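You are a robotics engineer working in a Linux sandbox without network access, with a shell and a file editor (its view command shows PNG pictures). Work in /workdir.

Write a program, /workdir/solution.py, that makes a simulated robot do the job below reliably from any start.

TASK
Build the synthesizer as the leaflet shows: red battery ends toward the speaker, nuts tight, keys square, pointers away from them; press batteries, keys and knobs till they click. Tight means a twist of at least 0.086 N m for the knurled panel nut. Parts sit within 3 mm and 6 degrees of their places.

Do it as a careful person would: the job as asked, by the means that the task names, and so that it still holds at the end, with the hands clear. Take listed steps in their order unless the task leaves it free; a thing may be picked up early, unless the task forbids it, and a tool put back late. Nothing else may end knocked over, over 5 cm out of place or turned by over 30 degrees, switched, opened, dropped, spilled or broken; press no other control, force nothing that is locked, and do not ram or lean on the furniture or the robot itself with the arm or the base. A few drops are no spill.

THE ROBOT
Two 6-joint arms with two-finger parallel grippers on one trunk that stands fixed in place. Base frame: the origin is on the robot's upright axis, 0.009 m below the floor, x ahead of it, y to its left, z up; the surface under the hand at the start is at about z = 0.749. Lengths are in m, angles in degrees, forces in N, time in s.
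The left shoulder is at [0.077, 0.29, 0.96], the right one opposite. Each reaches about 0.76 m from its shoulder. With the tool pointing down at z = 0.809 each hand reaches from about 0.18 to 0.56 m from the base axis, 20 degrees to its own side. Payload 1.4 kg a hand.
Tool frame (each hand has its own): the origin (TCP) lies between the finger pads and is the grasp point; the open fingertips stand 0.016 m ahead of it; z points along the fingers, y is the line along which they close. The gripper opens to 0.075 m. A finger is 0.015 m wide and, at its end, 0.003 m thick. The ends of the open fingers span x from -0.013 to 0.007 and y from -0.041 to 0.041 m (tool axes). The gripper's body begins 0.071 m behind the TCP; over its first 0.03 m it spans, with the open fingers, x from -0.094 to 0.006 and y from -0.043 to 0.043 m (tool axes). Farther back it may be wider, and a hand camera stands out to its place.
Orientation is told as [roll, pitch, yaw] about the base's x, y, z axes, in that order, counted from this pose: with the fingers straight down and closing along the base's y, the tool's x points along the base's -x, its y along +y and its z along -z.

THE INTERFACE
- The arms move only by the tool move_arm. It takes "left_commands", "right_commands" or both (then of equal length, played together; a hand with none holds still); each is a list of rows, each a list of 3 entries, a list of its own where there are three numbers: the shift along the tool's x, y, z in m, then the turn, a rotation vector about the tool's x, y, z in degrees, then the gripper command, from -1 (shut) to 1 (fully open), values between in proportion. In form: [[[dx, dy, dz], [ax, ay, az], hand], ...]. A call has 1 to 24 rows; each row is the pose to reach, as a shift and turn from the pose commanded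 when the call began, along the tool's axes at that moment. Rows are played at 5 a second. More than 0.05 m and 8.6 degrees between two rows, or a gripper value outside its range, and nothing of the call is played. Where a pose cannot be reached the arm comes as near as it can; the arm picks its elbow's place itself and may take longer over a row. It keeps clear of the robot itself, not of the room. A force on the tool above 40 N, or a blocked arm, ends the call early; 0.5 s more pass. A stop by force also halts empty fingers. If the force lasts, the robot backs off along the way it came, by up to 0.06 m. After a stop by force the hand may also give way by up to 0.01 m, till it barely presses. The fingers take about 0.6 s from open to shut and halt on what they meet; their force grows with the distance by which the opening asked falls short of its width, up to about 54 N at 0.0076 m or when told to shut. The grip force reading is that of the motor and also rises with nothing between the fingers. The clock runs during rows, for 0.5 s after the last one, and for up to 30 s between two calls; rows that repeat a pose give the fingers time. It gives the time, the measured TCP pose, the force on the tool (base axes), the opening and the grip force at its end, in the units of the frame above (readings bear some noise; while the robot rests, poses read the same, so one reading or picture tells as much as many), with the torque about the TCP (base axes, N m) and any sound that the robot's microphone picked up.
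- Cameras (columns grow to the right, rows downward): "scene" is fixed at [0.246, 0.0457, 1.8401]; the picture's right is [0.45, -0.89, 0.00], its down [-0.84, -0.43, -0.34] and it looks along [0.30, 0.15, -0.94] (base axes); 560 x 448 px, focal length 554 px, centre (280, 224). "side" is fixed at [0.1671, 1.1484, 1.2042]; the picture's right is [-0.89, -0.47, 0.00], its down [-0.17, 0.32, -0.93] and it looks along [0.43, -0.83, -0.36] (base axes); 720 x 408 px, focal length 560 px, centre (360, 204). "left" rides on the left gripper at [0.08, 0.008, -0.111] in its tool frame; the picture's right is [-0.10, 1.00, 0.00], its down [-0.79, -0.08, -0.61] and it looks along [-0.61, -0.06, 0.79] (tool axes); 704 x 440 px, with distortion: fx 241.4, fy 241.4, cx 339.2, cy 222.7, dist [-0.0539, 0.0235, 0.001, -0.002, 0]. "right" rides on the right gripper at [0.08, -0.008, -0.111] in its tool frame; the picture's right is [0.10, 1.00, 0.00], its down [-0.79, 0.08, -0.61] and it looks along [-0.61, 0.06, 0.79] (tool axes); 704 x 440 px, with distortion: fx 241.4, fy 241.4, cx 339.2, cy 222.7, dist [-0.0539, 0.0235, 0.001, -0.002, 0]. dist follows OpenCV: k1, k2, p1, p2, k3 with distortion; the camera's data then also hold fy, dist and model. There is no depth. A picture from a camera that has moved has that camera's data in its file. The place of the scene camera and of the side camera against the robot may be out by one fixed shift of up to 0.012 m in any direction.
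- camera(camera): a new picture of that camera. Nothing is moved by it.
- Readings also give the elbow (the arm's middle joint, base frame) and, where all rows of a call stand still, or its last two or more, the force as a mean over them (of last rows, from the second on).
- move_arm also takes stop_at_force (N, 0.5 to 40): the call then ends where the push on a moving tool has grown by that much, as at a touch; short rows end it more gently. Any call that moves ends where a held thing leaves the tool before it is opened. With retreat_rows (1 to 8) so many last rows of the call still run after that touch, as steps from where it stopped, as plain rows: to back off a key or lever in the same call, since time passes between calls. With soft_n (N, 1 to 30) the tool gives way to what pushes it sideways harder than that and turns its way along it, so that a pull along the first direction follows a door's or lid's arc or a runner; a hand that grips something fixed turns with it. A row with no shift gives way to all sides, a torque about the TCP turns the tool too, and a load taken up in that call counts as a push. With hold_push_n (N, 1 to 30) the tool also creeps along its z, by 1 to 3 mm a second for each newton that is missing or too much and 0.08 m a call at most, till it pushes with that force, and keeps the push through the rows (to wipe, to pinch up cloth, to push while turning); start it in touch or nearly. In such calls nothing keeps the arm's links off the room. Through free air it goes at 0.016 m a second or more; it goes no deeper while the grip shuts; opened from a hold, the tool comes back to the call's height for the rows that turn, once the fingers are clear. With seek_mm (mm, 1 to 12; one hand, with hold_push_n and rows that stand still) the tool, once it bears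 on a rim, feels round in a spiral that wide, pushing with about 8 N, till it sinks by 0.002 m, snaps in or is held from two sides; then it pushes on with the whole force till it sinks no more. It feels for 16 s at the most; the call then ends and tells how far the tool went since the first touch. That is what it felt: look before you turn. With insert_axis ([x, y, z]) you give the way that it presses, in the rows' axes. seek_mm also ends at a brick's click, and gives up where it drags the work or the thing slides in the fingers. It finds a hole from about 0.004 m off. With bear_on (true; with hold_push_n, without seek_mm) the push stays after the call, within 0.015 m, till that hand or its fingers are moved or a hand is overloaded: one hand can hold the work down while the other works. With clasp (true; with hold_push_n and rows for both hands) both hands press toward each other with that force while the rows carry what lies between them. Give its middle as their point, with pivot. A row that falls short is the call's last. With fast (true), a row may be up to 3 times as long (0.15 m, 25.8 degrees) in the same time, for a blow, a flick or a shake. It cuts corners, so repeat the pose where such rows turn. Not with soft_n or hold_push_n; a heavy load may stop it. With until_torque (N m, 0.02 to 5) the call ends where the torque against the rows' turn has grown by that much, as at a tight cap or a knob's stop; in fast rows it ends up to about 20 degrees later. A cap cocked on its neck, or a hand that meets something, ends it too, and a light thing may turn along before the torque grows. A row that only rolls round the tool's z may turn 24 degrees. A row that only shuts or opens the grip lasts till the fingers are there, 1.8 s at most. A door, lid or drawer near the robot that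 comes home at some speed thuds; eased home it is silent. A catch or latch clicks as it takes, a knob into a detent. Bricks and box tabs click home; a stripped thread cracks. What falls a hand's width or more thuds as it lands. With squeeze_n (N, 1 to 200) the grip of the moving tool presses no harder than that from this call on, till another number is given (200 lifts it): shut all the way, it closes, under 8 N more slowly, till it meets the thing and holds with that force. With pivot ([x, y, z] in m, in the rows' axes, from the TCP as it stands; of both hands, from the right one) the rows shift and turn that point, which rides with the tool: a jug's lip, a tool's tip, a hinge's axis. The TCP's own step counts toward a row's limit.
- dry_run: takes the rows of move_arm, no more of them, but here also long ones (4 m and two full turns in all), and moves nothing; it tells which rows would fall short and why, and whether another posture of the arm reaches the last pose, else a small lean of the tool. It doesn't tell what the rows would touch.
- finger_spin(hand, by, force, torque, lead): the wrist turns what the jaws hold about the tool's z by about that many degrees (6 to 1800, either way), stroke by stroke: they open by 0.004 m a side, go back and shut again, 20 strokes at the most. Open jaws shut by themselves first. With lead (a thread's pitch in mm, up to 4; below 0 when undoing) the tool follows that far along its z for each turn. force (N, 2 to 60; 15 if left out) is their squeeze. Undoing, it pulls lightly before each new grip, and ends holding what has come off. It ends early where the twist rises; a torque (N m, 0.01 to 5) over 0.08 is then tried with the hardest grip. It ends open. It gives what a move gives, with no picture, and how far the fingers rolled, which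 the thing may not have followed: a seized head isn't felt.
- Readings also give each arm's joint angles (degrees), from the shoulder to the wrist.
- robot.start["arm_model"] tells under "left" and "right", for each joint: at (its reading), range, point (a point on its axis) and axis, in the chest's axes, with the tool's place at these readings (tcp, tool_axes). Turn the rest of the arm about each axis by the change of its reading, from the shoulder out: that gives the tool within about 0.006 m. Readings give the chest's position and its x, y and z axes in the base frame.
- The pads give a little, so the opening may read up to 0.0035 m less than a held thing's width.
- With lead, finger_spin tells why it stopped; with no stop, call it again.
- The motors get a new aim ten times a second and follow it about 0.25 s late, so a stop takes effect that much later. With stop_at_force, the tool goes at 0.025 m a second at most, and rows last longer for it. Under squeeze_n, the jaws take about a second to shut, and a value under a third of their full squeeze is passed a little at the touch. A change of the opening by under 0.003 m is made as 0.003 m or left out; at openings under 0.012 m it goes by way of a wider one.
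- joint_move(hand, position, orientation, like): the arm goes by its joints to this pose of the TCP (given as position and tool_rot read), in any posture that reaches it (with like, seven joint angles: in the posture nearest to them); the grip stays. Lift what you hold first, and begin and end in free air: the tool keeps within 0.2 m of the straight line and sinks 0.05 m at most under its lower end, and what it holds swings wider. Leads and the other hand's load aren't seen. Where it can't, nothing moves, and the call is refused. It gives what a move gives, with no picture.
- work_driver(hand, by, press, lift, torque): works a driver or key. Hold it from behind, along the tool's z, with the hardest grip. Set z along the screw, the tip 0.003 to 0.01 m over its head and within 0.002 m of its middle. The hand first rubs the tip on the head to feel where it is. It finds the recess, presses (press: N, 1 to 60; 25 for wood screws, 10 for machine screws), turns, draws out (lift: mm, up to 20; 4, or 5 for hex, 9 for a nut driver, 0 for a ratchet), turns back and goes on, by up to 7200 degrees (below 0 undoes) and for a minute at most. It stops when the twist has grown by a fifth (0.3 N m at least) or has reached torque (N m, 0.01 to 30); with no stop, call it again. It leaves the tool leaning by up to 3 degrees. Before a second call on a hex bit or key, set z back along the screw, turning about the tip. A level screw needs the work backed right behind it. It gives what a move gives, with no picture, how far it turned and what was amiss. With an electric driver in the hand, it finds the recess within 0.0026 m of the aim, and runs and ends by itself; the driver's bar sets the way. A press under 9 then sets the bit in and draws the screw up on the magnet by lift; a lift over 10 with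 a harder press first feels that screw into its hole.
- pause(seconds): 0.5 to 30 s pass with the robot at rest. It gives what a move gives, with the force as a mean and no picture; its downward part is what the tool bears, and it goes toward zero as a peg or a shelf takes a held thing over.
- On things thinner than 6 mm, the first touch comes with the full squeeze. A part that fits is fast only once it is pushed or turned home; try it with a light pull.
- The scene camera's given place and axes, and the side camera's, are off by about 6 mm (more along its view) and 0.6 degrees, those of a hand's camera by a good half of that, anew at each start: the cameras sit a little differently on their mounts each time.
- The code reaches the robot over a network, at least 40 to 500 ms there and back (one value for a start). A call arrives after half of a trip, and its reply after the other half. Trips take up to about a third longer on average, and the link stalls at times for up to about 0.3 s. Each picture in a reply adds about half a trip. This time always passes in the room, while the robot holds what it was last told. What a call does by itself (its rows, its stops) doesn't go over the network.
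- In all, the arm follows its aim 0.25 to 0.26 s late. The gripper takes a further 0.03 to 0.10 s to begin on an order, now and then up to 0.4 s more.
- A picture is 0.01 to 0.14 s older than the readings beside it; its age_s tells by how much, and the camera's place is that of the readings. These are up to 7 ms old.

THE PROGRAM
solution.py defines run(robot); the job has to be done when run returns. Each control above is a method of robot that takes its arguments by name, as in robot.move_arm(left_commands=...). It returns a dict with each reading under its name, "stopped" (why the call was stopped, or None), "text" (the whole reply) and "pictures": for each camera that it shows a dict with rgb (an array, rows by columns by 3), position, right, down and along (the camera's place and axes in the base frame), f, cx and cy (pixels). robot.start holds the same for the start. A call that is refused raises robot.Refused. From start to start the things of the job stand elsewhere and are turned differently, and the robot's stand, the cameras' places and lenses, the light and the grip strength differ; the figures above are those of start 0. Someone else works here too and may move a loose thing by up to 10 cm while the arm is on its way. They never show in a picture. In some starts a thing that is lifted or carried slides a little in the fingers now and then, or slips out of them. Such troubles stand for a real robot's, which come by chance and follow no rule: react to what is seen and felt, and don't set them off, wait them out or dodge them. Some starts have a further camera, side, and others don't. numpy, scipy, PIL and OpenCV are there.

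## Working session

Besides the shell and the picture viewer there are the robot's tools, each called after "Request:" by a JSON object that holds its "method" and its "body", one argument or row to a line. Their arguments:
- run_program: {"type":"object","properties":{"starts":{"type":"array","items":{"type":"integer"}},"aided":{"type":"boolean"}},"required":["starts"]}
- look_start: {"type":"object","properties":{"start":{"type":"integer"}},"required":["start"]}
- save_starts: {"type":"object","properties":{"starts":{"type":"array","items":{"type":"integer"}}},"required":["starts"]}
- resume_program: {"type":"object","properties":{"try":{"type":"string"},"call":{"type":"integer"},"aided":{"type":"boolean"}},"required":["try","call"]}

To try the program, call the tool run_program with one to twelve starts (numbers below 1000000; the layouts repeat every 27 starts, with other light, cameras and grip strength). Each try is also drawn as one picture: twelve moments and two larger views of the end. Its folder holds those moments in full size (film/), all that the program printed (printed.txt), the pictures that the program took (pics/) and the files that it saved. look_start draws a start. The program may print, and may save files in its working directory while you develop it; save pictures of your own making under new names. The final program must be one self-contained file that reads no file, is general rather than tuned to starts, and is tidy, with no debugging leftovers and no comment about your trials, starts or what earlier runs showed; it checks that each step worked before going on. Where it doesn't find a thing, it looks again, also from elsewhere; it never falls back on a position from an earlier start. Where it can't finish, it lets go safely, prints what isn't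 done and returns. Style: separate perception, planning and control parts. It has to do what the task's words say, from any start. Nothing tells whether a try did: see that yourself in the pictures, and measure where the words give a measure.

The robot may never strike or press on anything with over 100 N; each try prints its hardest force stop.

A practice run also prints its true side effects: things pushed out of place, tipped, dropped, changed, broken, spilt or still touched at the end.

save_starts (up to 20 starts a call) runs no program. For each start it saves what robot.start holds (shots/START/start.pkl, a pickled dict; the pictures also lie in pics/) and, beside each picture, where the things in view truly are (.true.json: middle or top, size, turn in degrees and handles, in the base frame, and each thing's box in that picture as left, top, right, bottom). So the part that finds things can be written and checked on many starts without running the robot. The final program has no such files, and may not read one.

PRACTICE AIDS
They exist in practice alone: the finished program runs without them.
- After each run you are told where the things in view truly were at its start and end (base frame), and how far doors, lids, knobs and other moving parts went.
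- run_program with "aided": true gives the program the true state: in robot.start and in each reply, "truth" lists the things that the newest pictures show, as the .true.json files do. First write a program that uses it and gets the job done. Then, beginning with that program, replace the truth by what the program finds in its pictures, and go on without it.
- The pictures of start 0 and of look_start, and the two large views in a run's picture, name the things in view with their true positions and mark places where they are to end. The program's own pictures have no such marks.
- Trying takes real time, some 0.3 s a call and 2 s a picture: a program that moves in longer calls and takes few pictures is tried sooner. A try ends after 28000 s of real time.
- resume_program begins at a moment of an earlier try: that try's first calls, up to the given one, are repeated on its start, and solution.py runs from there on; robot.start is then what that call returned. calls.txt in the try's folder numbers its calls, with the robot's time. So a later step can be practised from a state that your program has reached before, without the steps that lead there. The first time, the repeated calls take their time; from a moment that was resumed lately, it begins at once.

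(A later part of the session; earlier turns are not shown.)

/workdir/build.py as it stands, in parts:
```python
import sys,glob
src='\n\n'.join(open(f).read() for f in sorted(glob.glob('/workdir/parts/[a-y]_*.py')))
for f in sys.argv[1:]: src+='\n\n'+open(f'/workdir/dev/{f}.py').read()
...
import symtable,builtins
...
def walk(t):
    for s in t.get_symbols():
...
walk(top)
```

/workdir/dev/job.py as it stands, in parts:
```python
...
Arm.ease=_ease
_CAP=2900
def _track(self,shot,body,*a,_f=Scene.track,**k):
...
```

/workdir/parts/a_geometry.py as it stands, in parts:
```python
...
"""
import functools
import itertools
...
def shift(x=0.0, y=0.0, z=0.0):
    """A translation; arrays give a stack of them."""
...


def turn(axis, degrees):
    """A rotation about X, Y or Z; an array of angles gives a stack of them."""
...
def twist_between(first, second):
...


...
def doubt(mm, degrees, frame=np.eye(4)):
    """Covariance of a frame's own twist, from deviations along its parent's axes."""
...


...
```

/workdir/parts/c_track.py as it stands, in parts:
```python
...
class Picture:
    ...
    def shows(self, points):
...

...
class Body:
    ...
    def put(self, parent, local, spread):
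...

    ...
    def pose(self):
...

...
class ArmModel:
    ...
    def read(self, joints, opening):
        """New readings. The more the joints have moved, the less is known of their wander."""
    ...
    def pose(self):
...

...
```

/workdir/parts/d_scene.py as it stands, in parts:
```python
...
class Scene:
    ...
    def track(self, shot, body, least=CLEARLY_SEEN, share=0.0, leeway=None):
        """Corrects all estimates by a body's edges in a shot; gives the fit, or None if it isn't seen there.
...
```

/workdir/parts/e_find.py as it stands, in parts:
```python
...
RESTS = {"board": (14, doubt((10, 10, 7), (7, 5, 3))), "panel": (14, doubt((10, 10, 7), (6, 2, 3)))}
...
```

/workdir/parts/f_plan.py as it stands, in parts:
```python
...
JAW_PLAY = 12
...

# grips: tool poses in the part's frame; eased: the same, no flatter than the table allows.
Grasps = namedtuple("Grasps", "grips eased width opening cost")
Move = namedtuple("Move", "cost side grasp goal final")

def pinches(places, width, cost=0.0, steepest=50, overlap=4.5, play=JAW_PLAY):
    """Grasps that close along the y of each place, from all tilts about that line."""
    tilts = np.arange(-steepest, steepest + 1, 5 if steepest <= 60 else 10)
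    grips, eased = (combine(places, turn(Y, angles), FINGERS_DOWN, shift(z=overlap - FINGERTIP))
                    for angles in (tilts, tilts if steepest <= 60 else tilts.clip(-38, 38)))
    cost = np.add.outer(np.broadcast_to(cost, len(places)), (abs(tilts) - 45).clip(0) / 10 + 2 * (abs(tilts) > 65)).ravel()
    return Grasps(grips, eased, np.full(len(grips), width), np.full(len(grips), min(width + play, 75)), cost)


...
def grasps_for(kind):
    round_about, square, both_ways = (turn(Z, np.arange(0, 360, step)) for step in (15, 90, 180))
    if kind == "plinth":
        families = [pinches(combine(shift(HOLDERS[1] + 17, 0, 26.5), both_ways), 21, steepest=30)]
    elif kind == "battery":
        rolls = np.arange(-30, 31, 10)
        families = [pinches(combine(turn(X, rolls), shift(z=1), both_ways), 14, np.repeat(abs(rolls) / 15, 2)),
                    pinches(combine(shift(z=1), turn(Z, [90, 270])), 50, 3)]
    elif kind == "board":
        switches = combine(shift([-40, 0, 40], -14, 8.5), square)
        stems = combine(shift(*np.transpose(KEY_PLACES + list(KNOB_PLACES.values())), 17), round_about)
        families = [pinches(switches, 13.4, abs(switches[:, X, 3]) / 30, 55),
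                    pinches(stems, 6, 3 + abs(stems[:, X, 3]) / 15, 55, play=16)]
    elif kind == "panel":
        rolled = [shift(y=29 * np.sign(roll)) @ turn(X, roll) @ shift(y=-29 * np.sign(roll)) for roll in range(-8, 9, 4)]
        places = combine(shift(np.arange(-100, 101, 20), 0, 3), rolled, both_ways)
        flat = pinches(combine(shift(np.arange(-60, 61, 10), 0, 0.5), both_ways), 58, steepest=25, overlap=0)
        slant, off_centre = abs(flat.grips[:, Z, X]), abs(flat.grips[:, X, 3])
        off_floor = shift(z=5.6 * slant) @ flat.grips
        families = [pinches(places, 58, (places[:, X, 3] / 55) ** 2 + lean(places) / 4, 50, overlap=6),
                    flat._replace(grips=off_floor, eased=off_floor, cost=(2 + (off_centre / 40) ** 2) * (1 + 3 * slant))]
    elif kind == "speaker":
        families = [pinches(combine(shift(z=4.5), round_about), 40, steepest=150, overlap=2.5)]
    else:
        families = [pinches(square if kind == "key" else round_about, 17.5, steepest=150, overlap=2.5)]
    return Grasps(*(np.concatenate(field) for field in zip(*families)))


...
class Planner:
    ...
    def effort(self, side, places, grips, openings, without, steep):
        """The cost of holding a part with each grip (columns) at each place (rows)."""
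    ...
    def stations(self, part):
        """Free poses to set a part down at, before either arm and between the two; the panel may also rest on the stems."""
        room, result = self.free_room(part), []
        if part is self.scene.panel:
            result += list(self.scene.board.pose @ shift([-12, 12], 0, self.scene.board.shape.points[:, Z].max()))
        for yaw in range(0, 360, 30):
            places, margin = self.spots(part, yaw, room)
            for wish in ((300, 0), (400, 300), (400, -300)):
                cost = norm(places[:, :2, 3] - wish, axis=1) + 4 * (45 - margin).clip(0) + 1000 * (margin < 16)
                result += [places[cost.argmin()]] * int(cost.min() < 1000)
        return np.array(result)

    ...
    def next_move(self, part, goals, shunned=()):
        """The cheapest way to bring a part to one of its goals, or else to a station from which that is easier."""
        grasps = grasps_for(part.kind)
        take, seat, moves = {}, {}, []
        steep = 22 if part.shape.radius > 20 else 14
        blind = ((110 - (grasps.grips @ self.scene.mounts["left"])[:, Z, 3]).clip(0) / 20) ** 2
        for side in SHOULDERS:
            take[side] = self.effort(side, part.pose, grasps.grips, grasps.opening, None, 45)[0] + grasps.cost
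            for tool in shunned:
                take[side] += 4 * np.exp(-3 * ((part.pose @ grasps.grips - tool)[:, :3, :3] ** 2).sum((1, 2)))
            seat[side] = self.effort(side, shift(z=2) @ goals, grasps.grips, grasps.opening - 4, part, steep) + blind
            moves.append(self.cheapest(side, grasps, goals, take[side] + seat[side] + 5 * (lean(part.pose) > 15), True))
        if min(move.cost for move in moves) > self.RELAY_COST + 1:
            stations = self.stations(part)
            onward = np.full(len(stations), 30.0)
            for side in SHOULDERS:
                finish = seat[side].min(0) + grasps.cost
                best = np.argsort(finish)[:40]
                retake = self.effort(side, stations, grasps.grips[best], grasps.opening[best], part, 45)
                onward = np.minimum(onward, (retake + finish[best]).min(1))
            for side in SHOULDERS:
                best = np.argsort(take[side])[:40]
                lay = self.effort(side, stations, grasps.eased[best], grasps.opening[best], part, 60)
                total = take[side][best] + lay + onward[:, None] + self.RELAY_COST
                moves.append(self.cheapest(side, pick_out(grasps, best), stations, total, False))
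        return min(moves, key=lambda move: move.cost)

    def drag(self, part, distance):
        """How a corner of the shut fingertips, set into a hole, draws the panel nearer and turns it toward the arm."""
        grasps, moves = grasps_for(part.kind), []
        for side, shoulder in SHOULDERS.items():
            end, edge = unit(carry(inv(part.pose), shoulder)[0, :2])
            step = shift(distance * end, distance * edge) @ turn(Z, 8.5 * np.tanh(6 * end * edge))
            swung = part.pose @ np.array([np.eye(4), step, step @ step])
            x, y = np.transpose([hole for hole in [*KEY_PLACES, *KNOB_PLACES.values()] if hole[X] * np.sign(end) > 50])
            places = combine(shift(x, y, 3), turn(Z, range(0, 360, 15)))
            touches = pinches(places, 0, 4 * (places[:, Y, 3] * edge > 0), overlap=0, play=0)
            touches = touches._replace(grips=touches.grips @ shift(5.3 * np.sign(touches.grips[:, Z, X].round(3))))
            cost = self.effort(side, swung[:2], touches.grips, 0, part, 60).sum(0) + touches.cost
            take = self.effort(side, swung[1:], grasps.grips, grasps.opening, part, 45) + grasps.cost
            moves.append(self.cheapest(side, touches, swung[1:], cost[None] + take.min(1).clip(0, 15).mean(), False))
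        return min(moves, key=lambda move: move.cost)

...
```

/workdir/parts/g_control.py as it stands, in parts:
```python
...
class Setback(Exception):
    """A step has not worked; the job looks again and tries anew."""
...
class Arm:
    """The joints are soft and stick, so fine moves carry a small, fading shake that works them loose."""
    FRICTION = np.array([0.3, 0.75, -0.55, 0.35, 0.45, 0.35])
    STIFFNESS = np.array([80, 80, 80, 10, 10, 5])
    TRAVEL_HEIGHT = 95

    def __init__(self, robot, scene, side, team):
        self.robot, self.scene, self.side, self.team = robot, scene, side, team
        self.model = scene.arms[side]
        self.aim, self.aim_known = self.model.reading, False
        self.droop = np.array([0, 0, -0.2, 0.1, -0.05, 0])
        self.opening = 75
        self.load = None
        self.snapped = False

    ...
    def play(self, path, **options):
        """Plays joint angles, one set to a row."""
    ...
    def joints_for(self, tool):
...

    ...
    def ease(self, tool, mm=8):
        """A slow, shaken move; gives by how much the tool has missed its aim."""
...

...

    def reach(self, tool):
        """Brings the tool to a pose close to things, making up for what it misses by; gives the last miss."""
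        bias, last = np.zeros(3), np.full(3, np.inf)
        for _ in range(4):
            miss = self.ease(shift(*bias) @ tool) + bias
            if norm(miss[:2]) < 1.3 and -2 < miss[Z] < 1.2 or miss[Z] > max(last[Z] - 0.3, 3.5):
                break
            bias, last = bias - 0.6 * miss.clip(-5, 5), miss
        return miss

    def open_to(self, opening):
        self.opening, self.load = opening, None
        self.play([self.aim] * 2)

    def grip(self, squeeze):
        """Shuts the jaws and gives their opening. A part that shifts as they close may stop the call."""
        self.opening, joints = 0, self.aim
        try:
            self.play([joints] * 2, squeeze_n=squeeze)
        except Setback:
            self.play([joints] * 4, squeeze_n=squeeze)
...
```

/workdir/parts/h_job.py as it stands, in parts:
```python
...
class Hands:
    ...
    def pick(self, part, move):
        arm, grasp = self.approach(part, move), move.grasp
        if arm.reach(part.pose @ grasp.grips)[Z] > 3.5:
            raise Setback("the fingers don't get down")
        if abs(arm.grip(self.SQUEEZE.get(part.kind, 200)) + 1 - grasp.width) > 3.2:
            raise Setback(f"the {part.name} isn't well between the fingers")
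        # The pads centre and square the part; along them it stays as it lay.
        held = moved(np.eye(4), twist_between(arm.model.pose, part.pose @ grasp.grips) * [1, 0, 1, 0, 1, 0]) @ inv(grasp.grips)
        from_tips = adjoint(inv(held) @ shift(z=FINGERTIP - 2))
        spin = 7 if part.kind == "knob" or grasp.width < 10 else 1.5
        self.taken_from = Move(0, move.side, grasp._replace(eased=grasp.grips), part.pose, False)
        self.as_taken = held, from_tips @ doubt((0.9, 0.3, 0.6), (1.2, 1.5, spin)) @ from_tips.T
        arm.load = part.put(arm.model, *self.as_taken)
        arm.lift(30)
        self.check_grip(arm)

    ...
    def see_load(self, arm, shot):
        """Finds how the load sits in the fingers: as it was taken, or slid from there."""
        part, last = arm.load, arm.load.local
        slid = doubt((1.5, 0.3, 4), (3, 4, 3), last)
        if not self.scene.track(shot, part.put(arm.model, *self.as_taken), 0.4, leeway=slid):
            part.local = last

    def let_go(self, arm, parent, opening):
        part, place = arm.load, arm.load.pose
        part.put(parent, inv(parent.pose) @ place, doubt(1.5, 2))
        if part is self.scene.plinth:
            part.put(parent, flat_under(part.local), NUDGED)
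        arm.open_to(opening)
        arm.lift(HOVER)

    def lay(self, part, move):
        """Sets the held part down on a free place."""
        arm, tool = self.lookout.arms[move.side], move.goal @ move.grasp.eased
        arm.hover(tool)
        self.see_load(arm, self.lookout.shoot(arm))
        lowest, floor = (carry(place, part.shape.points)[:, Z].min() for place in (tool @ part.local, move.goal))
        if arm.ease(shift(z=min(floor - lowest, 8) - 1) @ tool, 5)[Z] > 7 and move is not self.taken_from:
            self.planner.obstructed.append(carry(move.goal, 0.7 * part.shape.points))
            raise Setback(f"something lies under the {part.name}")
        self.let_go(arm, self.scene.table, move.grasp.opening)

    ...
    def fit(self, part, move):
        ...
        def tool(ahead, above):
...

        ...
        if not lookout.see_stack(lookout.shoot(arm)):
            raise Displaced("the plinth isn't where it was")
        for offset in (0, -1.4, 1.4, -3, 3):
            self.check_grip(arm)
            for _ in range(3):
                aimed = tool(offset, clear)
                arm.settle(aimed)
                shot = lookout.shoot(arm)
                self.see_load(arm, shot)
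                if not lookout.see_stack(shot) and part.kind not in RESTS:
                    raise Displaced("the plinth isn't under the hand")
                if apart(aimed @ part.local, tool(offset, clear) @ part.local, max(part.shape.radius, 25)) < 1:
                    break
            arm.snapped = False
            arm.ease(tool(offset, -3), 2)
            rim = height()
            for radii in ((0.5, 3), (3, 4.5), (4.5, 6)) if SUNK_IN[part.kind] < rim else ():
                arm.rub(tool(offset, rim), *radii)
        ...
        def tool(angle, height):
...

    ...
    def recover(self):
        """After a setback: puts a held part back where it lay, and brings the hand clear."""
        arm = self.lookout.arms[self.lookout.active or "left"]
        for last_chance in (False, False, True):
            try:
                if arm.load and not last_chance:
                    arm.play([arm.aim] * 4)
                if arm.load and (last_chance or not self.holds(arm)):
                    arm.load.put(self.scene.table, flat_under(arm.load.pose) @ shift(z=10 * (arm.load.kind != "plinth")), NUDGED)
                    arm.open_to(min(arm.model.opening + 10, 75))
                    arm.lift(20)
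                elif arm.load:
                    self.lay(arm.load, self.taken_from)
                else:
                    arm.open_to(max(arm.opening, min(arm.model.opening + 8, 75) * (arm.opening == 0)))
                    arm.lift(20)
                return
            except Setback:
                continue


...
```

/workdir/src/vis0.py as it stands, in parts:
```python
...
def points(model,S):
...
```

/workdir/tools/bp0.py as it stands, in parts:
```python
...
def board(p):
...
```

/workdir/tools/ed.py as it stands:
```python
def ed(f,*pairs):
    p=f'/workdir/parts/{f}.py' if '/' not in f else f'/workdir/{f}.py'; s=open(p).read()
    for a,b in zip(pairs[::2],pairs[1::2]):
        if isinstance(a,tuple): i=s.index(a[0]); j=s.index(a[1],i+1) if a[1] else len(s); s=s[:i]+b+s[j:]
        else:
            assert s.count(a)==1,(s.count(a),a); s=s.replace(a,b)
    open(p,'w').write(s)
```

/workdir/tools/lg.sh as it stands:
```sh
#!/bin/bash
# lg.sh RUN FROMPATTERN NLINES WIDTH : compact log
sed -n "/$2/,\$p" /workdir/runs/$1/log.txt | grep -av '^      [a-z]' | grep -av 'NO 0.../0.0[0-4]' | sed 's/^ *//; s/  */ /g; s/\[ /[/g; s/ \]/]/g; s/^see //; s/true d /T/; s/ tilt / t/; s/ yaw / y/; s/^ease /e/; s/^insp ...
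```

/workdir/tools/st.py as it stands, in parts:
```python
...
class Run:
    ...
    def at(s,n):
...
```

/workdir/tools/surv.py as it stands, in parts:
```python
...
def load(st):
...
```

```bash
cd /workdir && python - <<'E'
exec(open('tools/ed.py').read())
ed('g_control',('    def reach(self, tool):','    def open_to'),'''    def reach(self, tool):
        """Brings the tool to a pose close to things, making up for what it misses by; gives the last miss.

        A stretched arm ends each move some mm off by chance, shaken or not, so it is only nudged till it is there.
        """
        bias, misses = np.zeros(3), [self.ease(tool)]
        for slack in np.linspace(1, 1.8, 14):
            miss, heights = misses[-1], np.array(misses)[-3:, Z]
            arrived = norm(miss[:2]) < 1.3 * slack and abs(miss[Z] + 0.4) < 1.6 * slack
            if arrived or len(misses) > 2 and heights.min() > 1 and np.ptp(heights) < 0.8:
                break
            bias = (bias - 0.5 * miss.clip(-4, 4)).clip(-7, 7)
            if self.aim[2] < self.STRETCHED_ELBOW:
                self.play([self.joints_for(shift(*bias) @ tool)])
            else:
                self.ease(shift(*bias) @ tool)
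            misses.append(self.model.pose[:3, 3] - tool[:3, 3])
        return misses[-1]

''','''    TRAVEL_HEIGHT = 95
''','''    TRAVEL_HEIGHT = 95
    STRETCHED_ELBOW = 62
''')
ed('f_plan','''# grips: tool poses in the part's frame; eased: the same, no flatter than the table allows.
Grasps = namedtuple("Grasps", "grips eased width opening cost")''','''# grips: tool poses in the part's frame; eased: the same, no flatter than the table allows;
# clumsy: the further cost of fitting the part with that grip.
Grasps = namedtuple("Grasps", "grips eased width opening cost clumsy")''',
'''overlap=4.5, play=JAW_PLAY):''','''overlap=4.5, play=JAW_PLAY, clumsy=0.0):''',
'''    return Grasps(grips, eased, np.full(len(grips), width), np.full(len(grips), min(width + play, 75)), cost)
''','''    width, opening, clumsy = (np.repeat(np.broadcast_to(value, len(places)), len(tilts))
                              for value in (width, min(width + play, 75), clumsy))
    return Grasps(grips, eased, width, opening, cost, clumsy)
''',
'''turn(Z, [90, 270])), 50, 3)]''','''turn(Z, [90, 270])), 50, 3, clumsy=np.inf)]''',
'''abs(switches[:, X, 3]) / 30, 55),''','''abs(switches[:, X, 3]) / 30, 55, clumsy=abs(switches[:, X, 3]) / 13),''',
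'''/ 15, 55, play=16)]''','''/ 15, 55, play=16, clumsy=3)]''',
'''        blind = ((110 - (grasps.grips @ self.scene.mounts["left"])[:, Z, 3]).clip(0) / 20) ** 2
''','''        camera_heights = (grasps.grips @ self.scene.mounts["left"])[:, Z, 3]
        clumsy = grasps.clumsy + ((110 - camera_heights).clip(0) / 20) ** 2
''','part, steep) + blind','part, steep) + clumsy',
'''before either arm and between the two; the panel may also rest on the stems."""''','''before either arm and between the two."""''',
'''        if part is self.scene.panel:
            result += list(self.scene.board.pose @ shift([-12, 12], 0, self.scene.board.shape.points[:, Z].max()))
''','',
'''            stations = self.stations(part)
            onward''','''            stations, board = self.stations(part), self.scene.board
            if part is self.scene.panel:
                on_the_stems = board.pose @ shift([-12, 12], 0, board.shape.points[:, Z].max())
                stations = np.vstack([stations, on_the_stems])
            onward''',
'''    def drag(self, part, distance):''','''    def set_aside(self, part, taken):
        """Where a held part goes after a setback: back where it was taken, or a flat one to the handiest free place."""
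        if part.kind in RESTS:
            stations = self.stations(part)
            cost = self.effort(taken.side, stations, taken.grasp.grips[None], taken.grasp.opening, part, 60)
            if np.isfinite(cost).any():
                return taken._replace(goal=stations[cost.argmin()])
        return taken

    def drag(self, part, distance):''')
ed('h_job','''        if arm.reach(part.pose @ grasp.grips)[Z] > 3.5:
            raise Setback("the fingers don't get down")''','''        if abs(arm.reach(part.pose @ grasp.grips)).max() > 3.5:
            raise Setback(f"the fingers don't get around the {part.name}")''',
'''        if arm.ease(shift(z=min(floor - lowest, 8) - 1) @ tool, 5)[Z] > 7 and move is not self.taken_from:
''','''        tool = shift(z=min(floor - lowest, 8) - 0.5) @ tool
        with contextlib.suppress(Setback):
            arm.ease(tool, 5)
        if (arm.model.pose - tool)[Z, 3] > 7 and move is not self.taken_from:
''',
'''                    self.lay(arm.load, self.taken_from)''','''                    self.lay(arm.load, self.planner.set_aside(arm.load, self.taken_from))''',
('''        """Finds how the load sits''','    def let_go'),'''        """Finds how the load sits in the fingers: as it was taken, or slid from there; tells whether it shows."""
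        part, last = arm.load, arm.load.local
        slid = doubt((1.5, 0.3, 4), (3, 4, 3), last)
        seen = self.scene.track(shot, part.put(arm.model, *self.as_taken), 0.4, leeway=slid) is not None
        if not seen:
            part.local = last
        return seen

''',
'''                self.see_load(arm, shot)
''','''                if not self.see_load(arm, shot) and part.kind in RESTS:
                    raise Setback(f"the {part.name} hangs askew")
''')
ed('a_geometry','import functools','import contextlib\nimport functools')
ed('dev/job','_CAP=2900','_CAP=4300')
E
python build.py log job; python tools/st.py 019_start36 177 181 019_start38 670 672
```

```text
2232 lines
```

View /tmp/a.png

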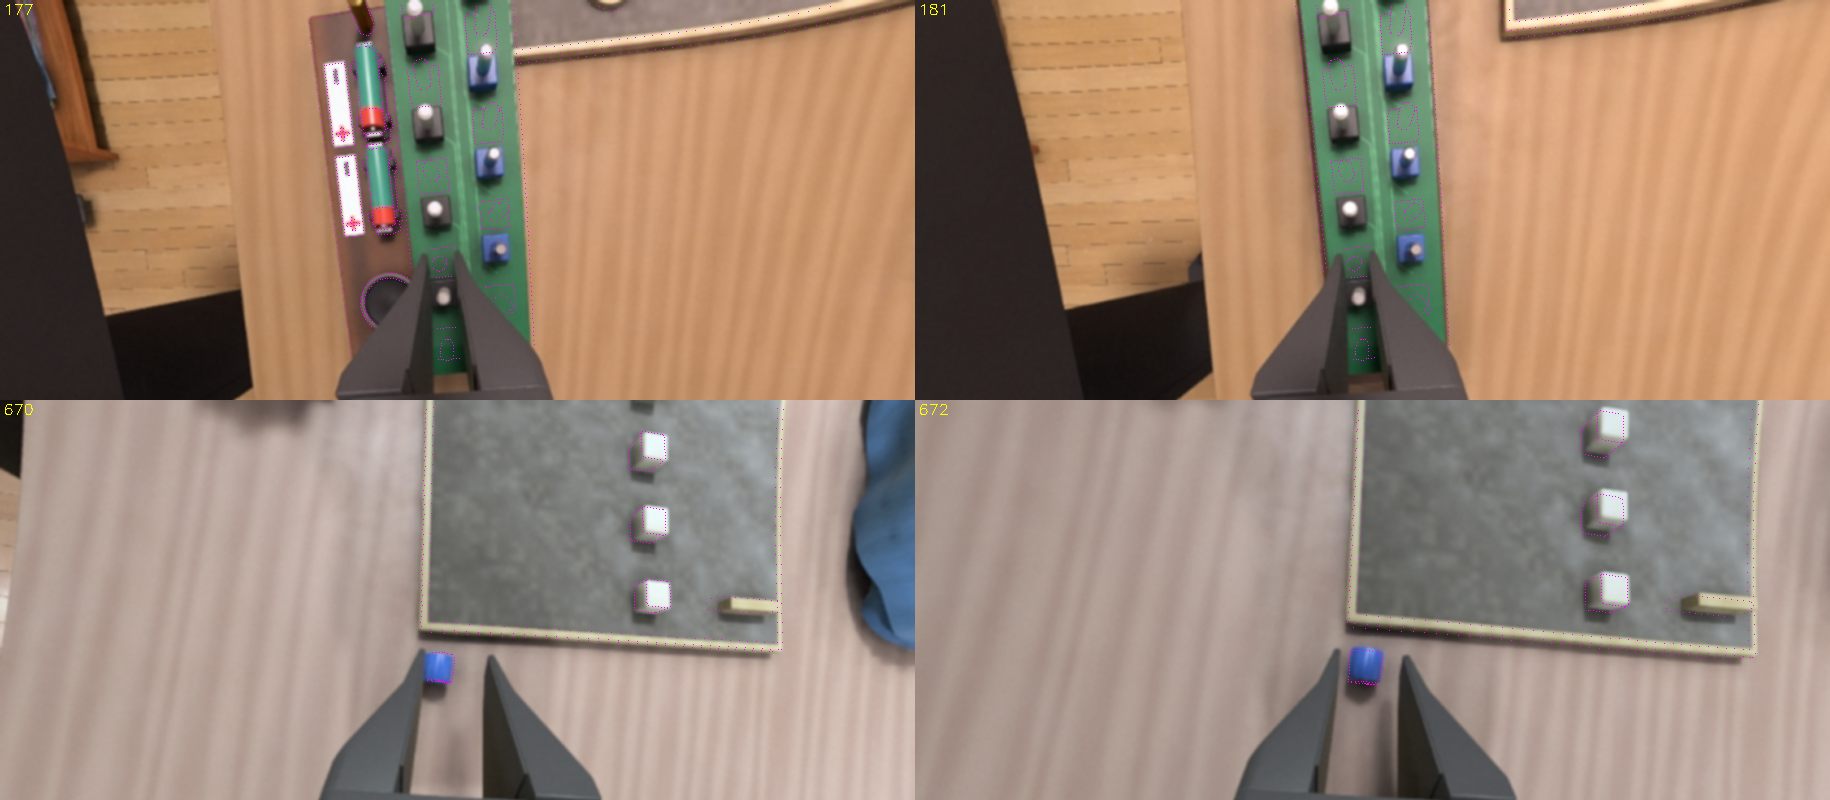

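View /workdir/runs/019_start38/film.png

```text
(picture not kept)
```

```bash
cd /workdir && cat > /tmp/t.py <<'E'
exec(open('/workdir/tools/st.py').read().split("if __name__")[0])
r=Run('019_start36')
for n in (177,181):
  for mm,dg in (((1.5,.3,4),(3,4,3)),((6,.5,6),(3,6,3)),((10,.5,8),(3,8,3))):
    sh=r.at(n); sc=r.sc; b=sc.board; l=b.local.copy(); f=sc.track(sh,b,.4,leeway=doubt(mm,dg,l)); print(n,mm,f and f.score,(b.local-l)[:3,3].round(1),np.degrees(twist_between(l,b.local)[3:]).round(1))
E
python /tmp/t.py; python tools/blk.py 019_start38 673 687 688 689| grep -v '^    [^t]'; tools/lg.sh 019_start38 'install blue' 8 300
```

```text
177 (1.5, 0.3, 4) None [0. 0. 0.] [0. 0. 0.]
177 (6, 0.5, 6) 0.5002929142725887 [19.4 -0.3 16.2] [-0.3  2.4  0.3]
177 (10, 0.5, 8) 0.5154624050318823 [-15.9  -0.1  -2.4] [-0.2  2.5  0.2]
181 (1.5, 0.3, 4) None [0. 0. 0.] [0. 0. 0.]
181 (6, 0.5, 6) 0.5537895602804374 [-15.2   0.2  -4.3] [0.5 1.9 0.2]
181 (10, 0.5, 8) 0.5619733877115466 [-15.2   0.2  -4.2] [0.6 1.9 0.3]
673 right [ 428. -261.  768.] x [-0.08  0.74  0.67] z [ 0.02  0.67 -0.74] [-16.  51. 103.  39. -41.  65.] [0.9, -1.9, 4.6] [-0.65, 0.19, 0.09]
    table 10.4@[ -5. -17.  14.] 12.5@[-94. -43. -71.]

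> install blue knob #661 t1670; 
> inspect blue knob #661 t1670; sight blue knob 0 0.64@426,-252,t90; in table [426.3 -251.8 9.2] [-179.3 49. -90.6]; 
> pick blue knob Move(4.1 right w18 t50 x-7 relay to [400. 96. 751.] 30) #667 t1682; #670 knob 0.69/0.74; #672 knob 0.63/0.96; e8 [3.1 -0.9 7.6] ; e8 [4.6 -1.3 10.6] ; 
!! pick Setback the fingers don't get down #674; 
> inspect blue knob #676 t1706; sight blue knob 0 0.58@427,-252,t90; in table [426.6 -251.6 9.2] [-179.6 53.2 -90.5]; 
> pick blue knob Move(4.4 right w18 t50 x-8 relay to [352. -180. 751.] 90) #682 t1718; #684 knob 0.71/1.00; #687 knob 0.68/1.00; grip 16.5 ; 
> lay blue knob Move(4.4 right w18 t50 x-8 relay to [352. -180. 751.] 90) #691 t1741; #694 knob 0.82/0.60; see_load [0.2 0.3 -0.5 1.1 1.7 -1.9]; e5 [0.4 0.3 2.8] ; Traceback (most recent call last):
  File "/workdir/tools/blk.py", line 5, in <module>
    n=int(a); k=[k for k in r.S if k<n][-1]; sh=r.at(k); sc=r.sc; sc.readings=r.R[n-1][2]; sc.catch_up(); arm=sc.arms[sh.side]; T=arm.pose
                                                                                           ~~~~~~~~~~~^^
  File "/workdir/parts/d_scene.py", line 42, in catch_up
    arm.read(solve_joints(side, read_tool(self.readings, side)), 1000 * self.readings[side + "_opening"])
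                                ~~~~~~~~~^^^^^^^^^^^^^^^^^^^^^
  File "/workdir/parts/d_scene.py", line 3, in read_tool
    rotation = Rotation.from_euler("xyz", reply[side + "_tool_rot"], degrees=True).as_matrix()
                                          ~~~~~^^^^^^^^^^^^^^^^^^^^
KeyError: 'left_tool_rot'
```

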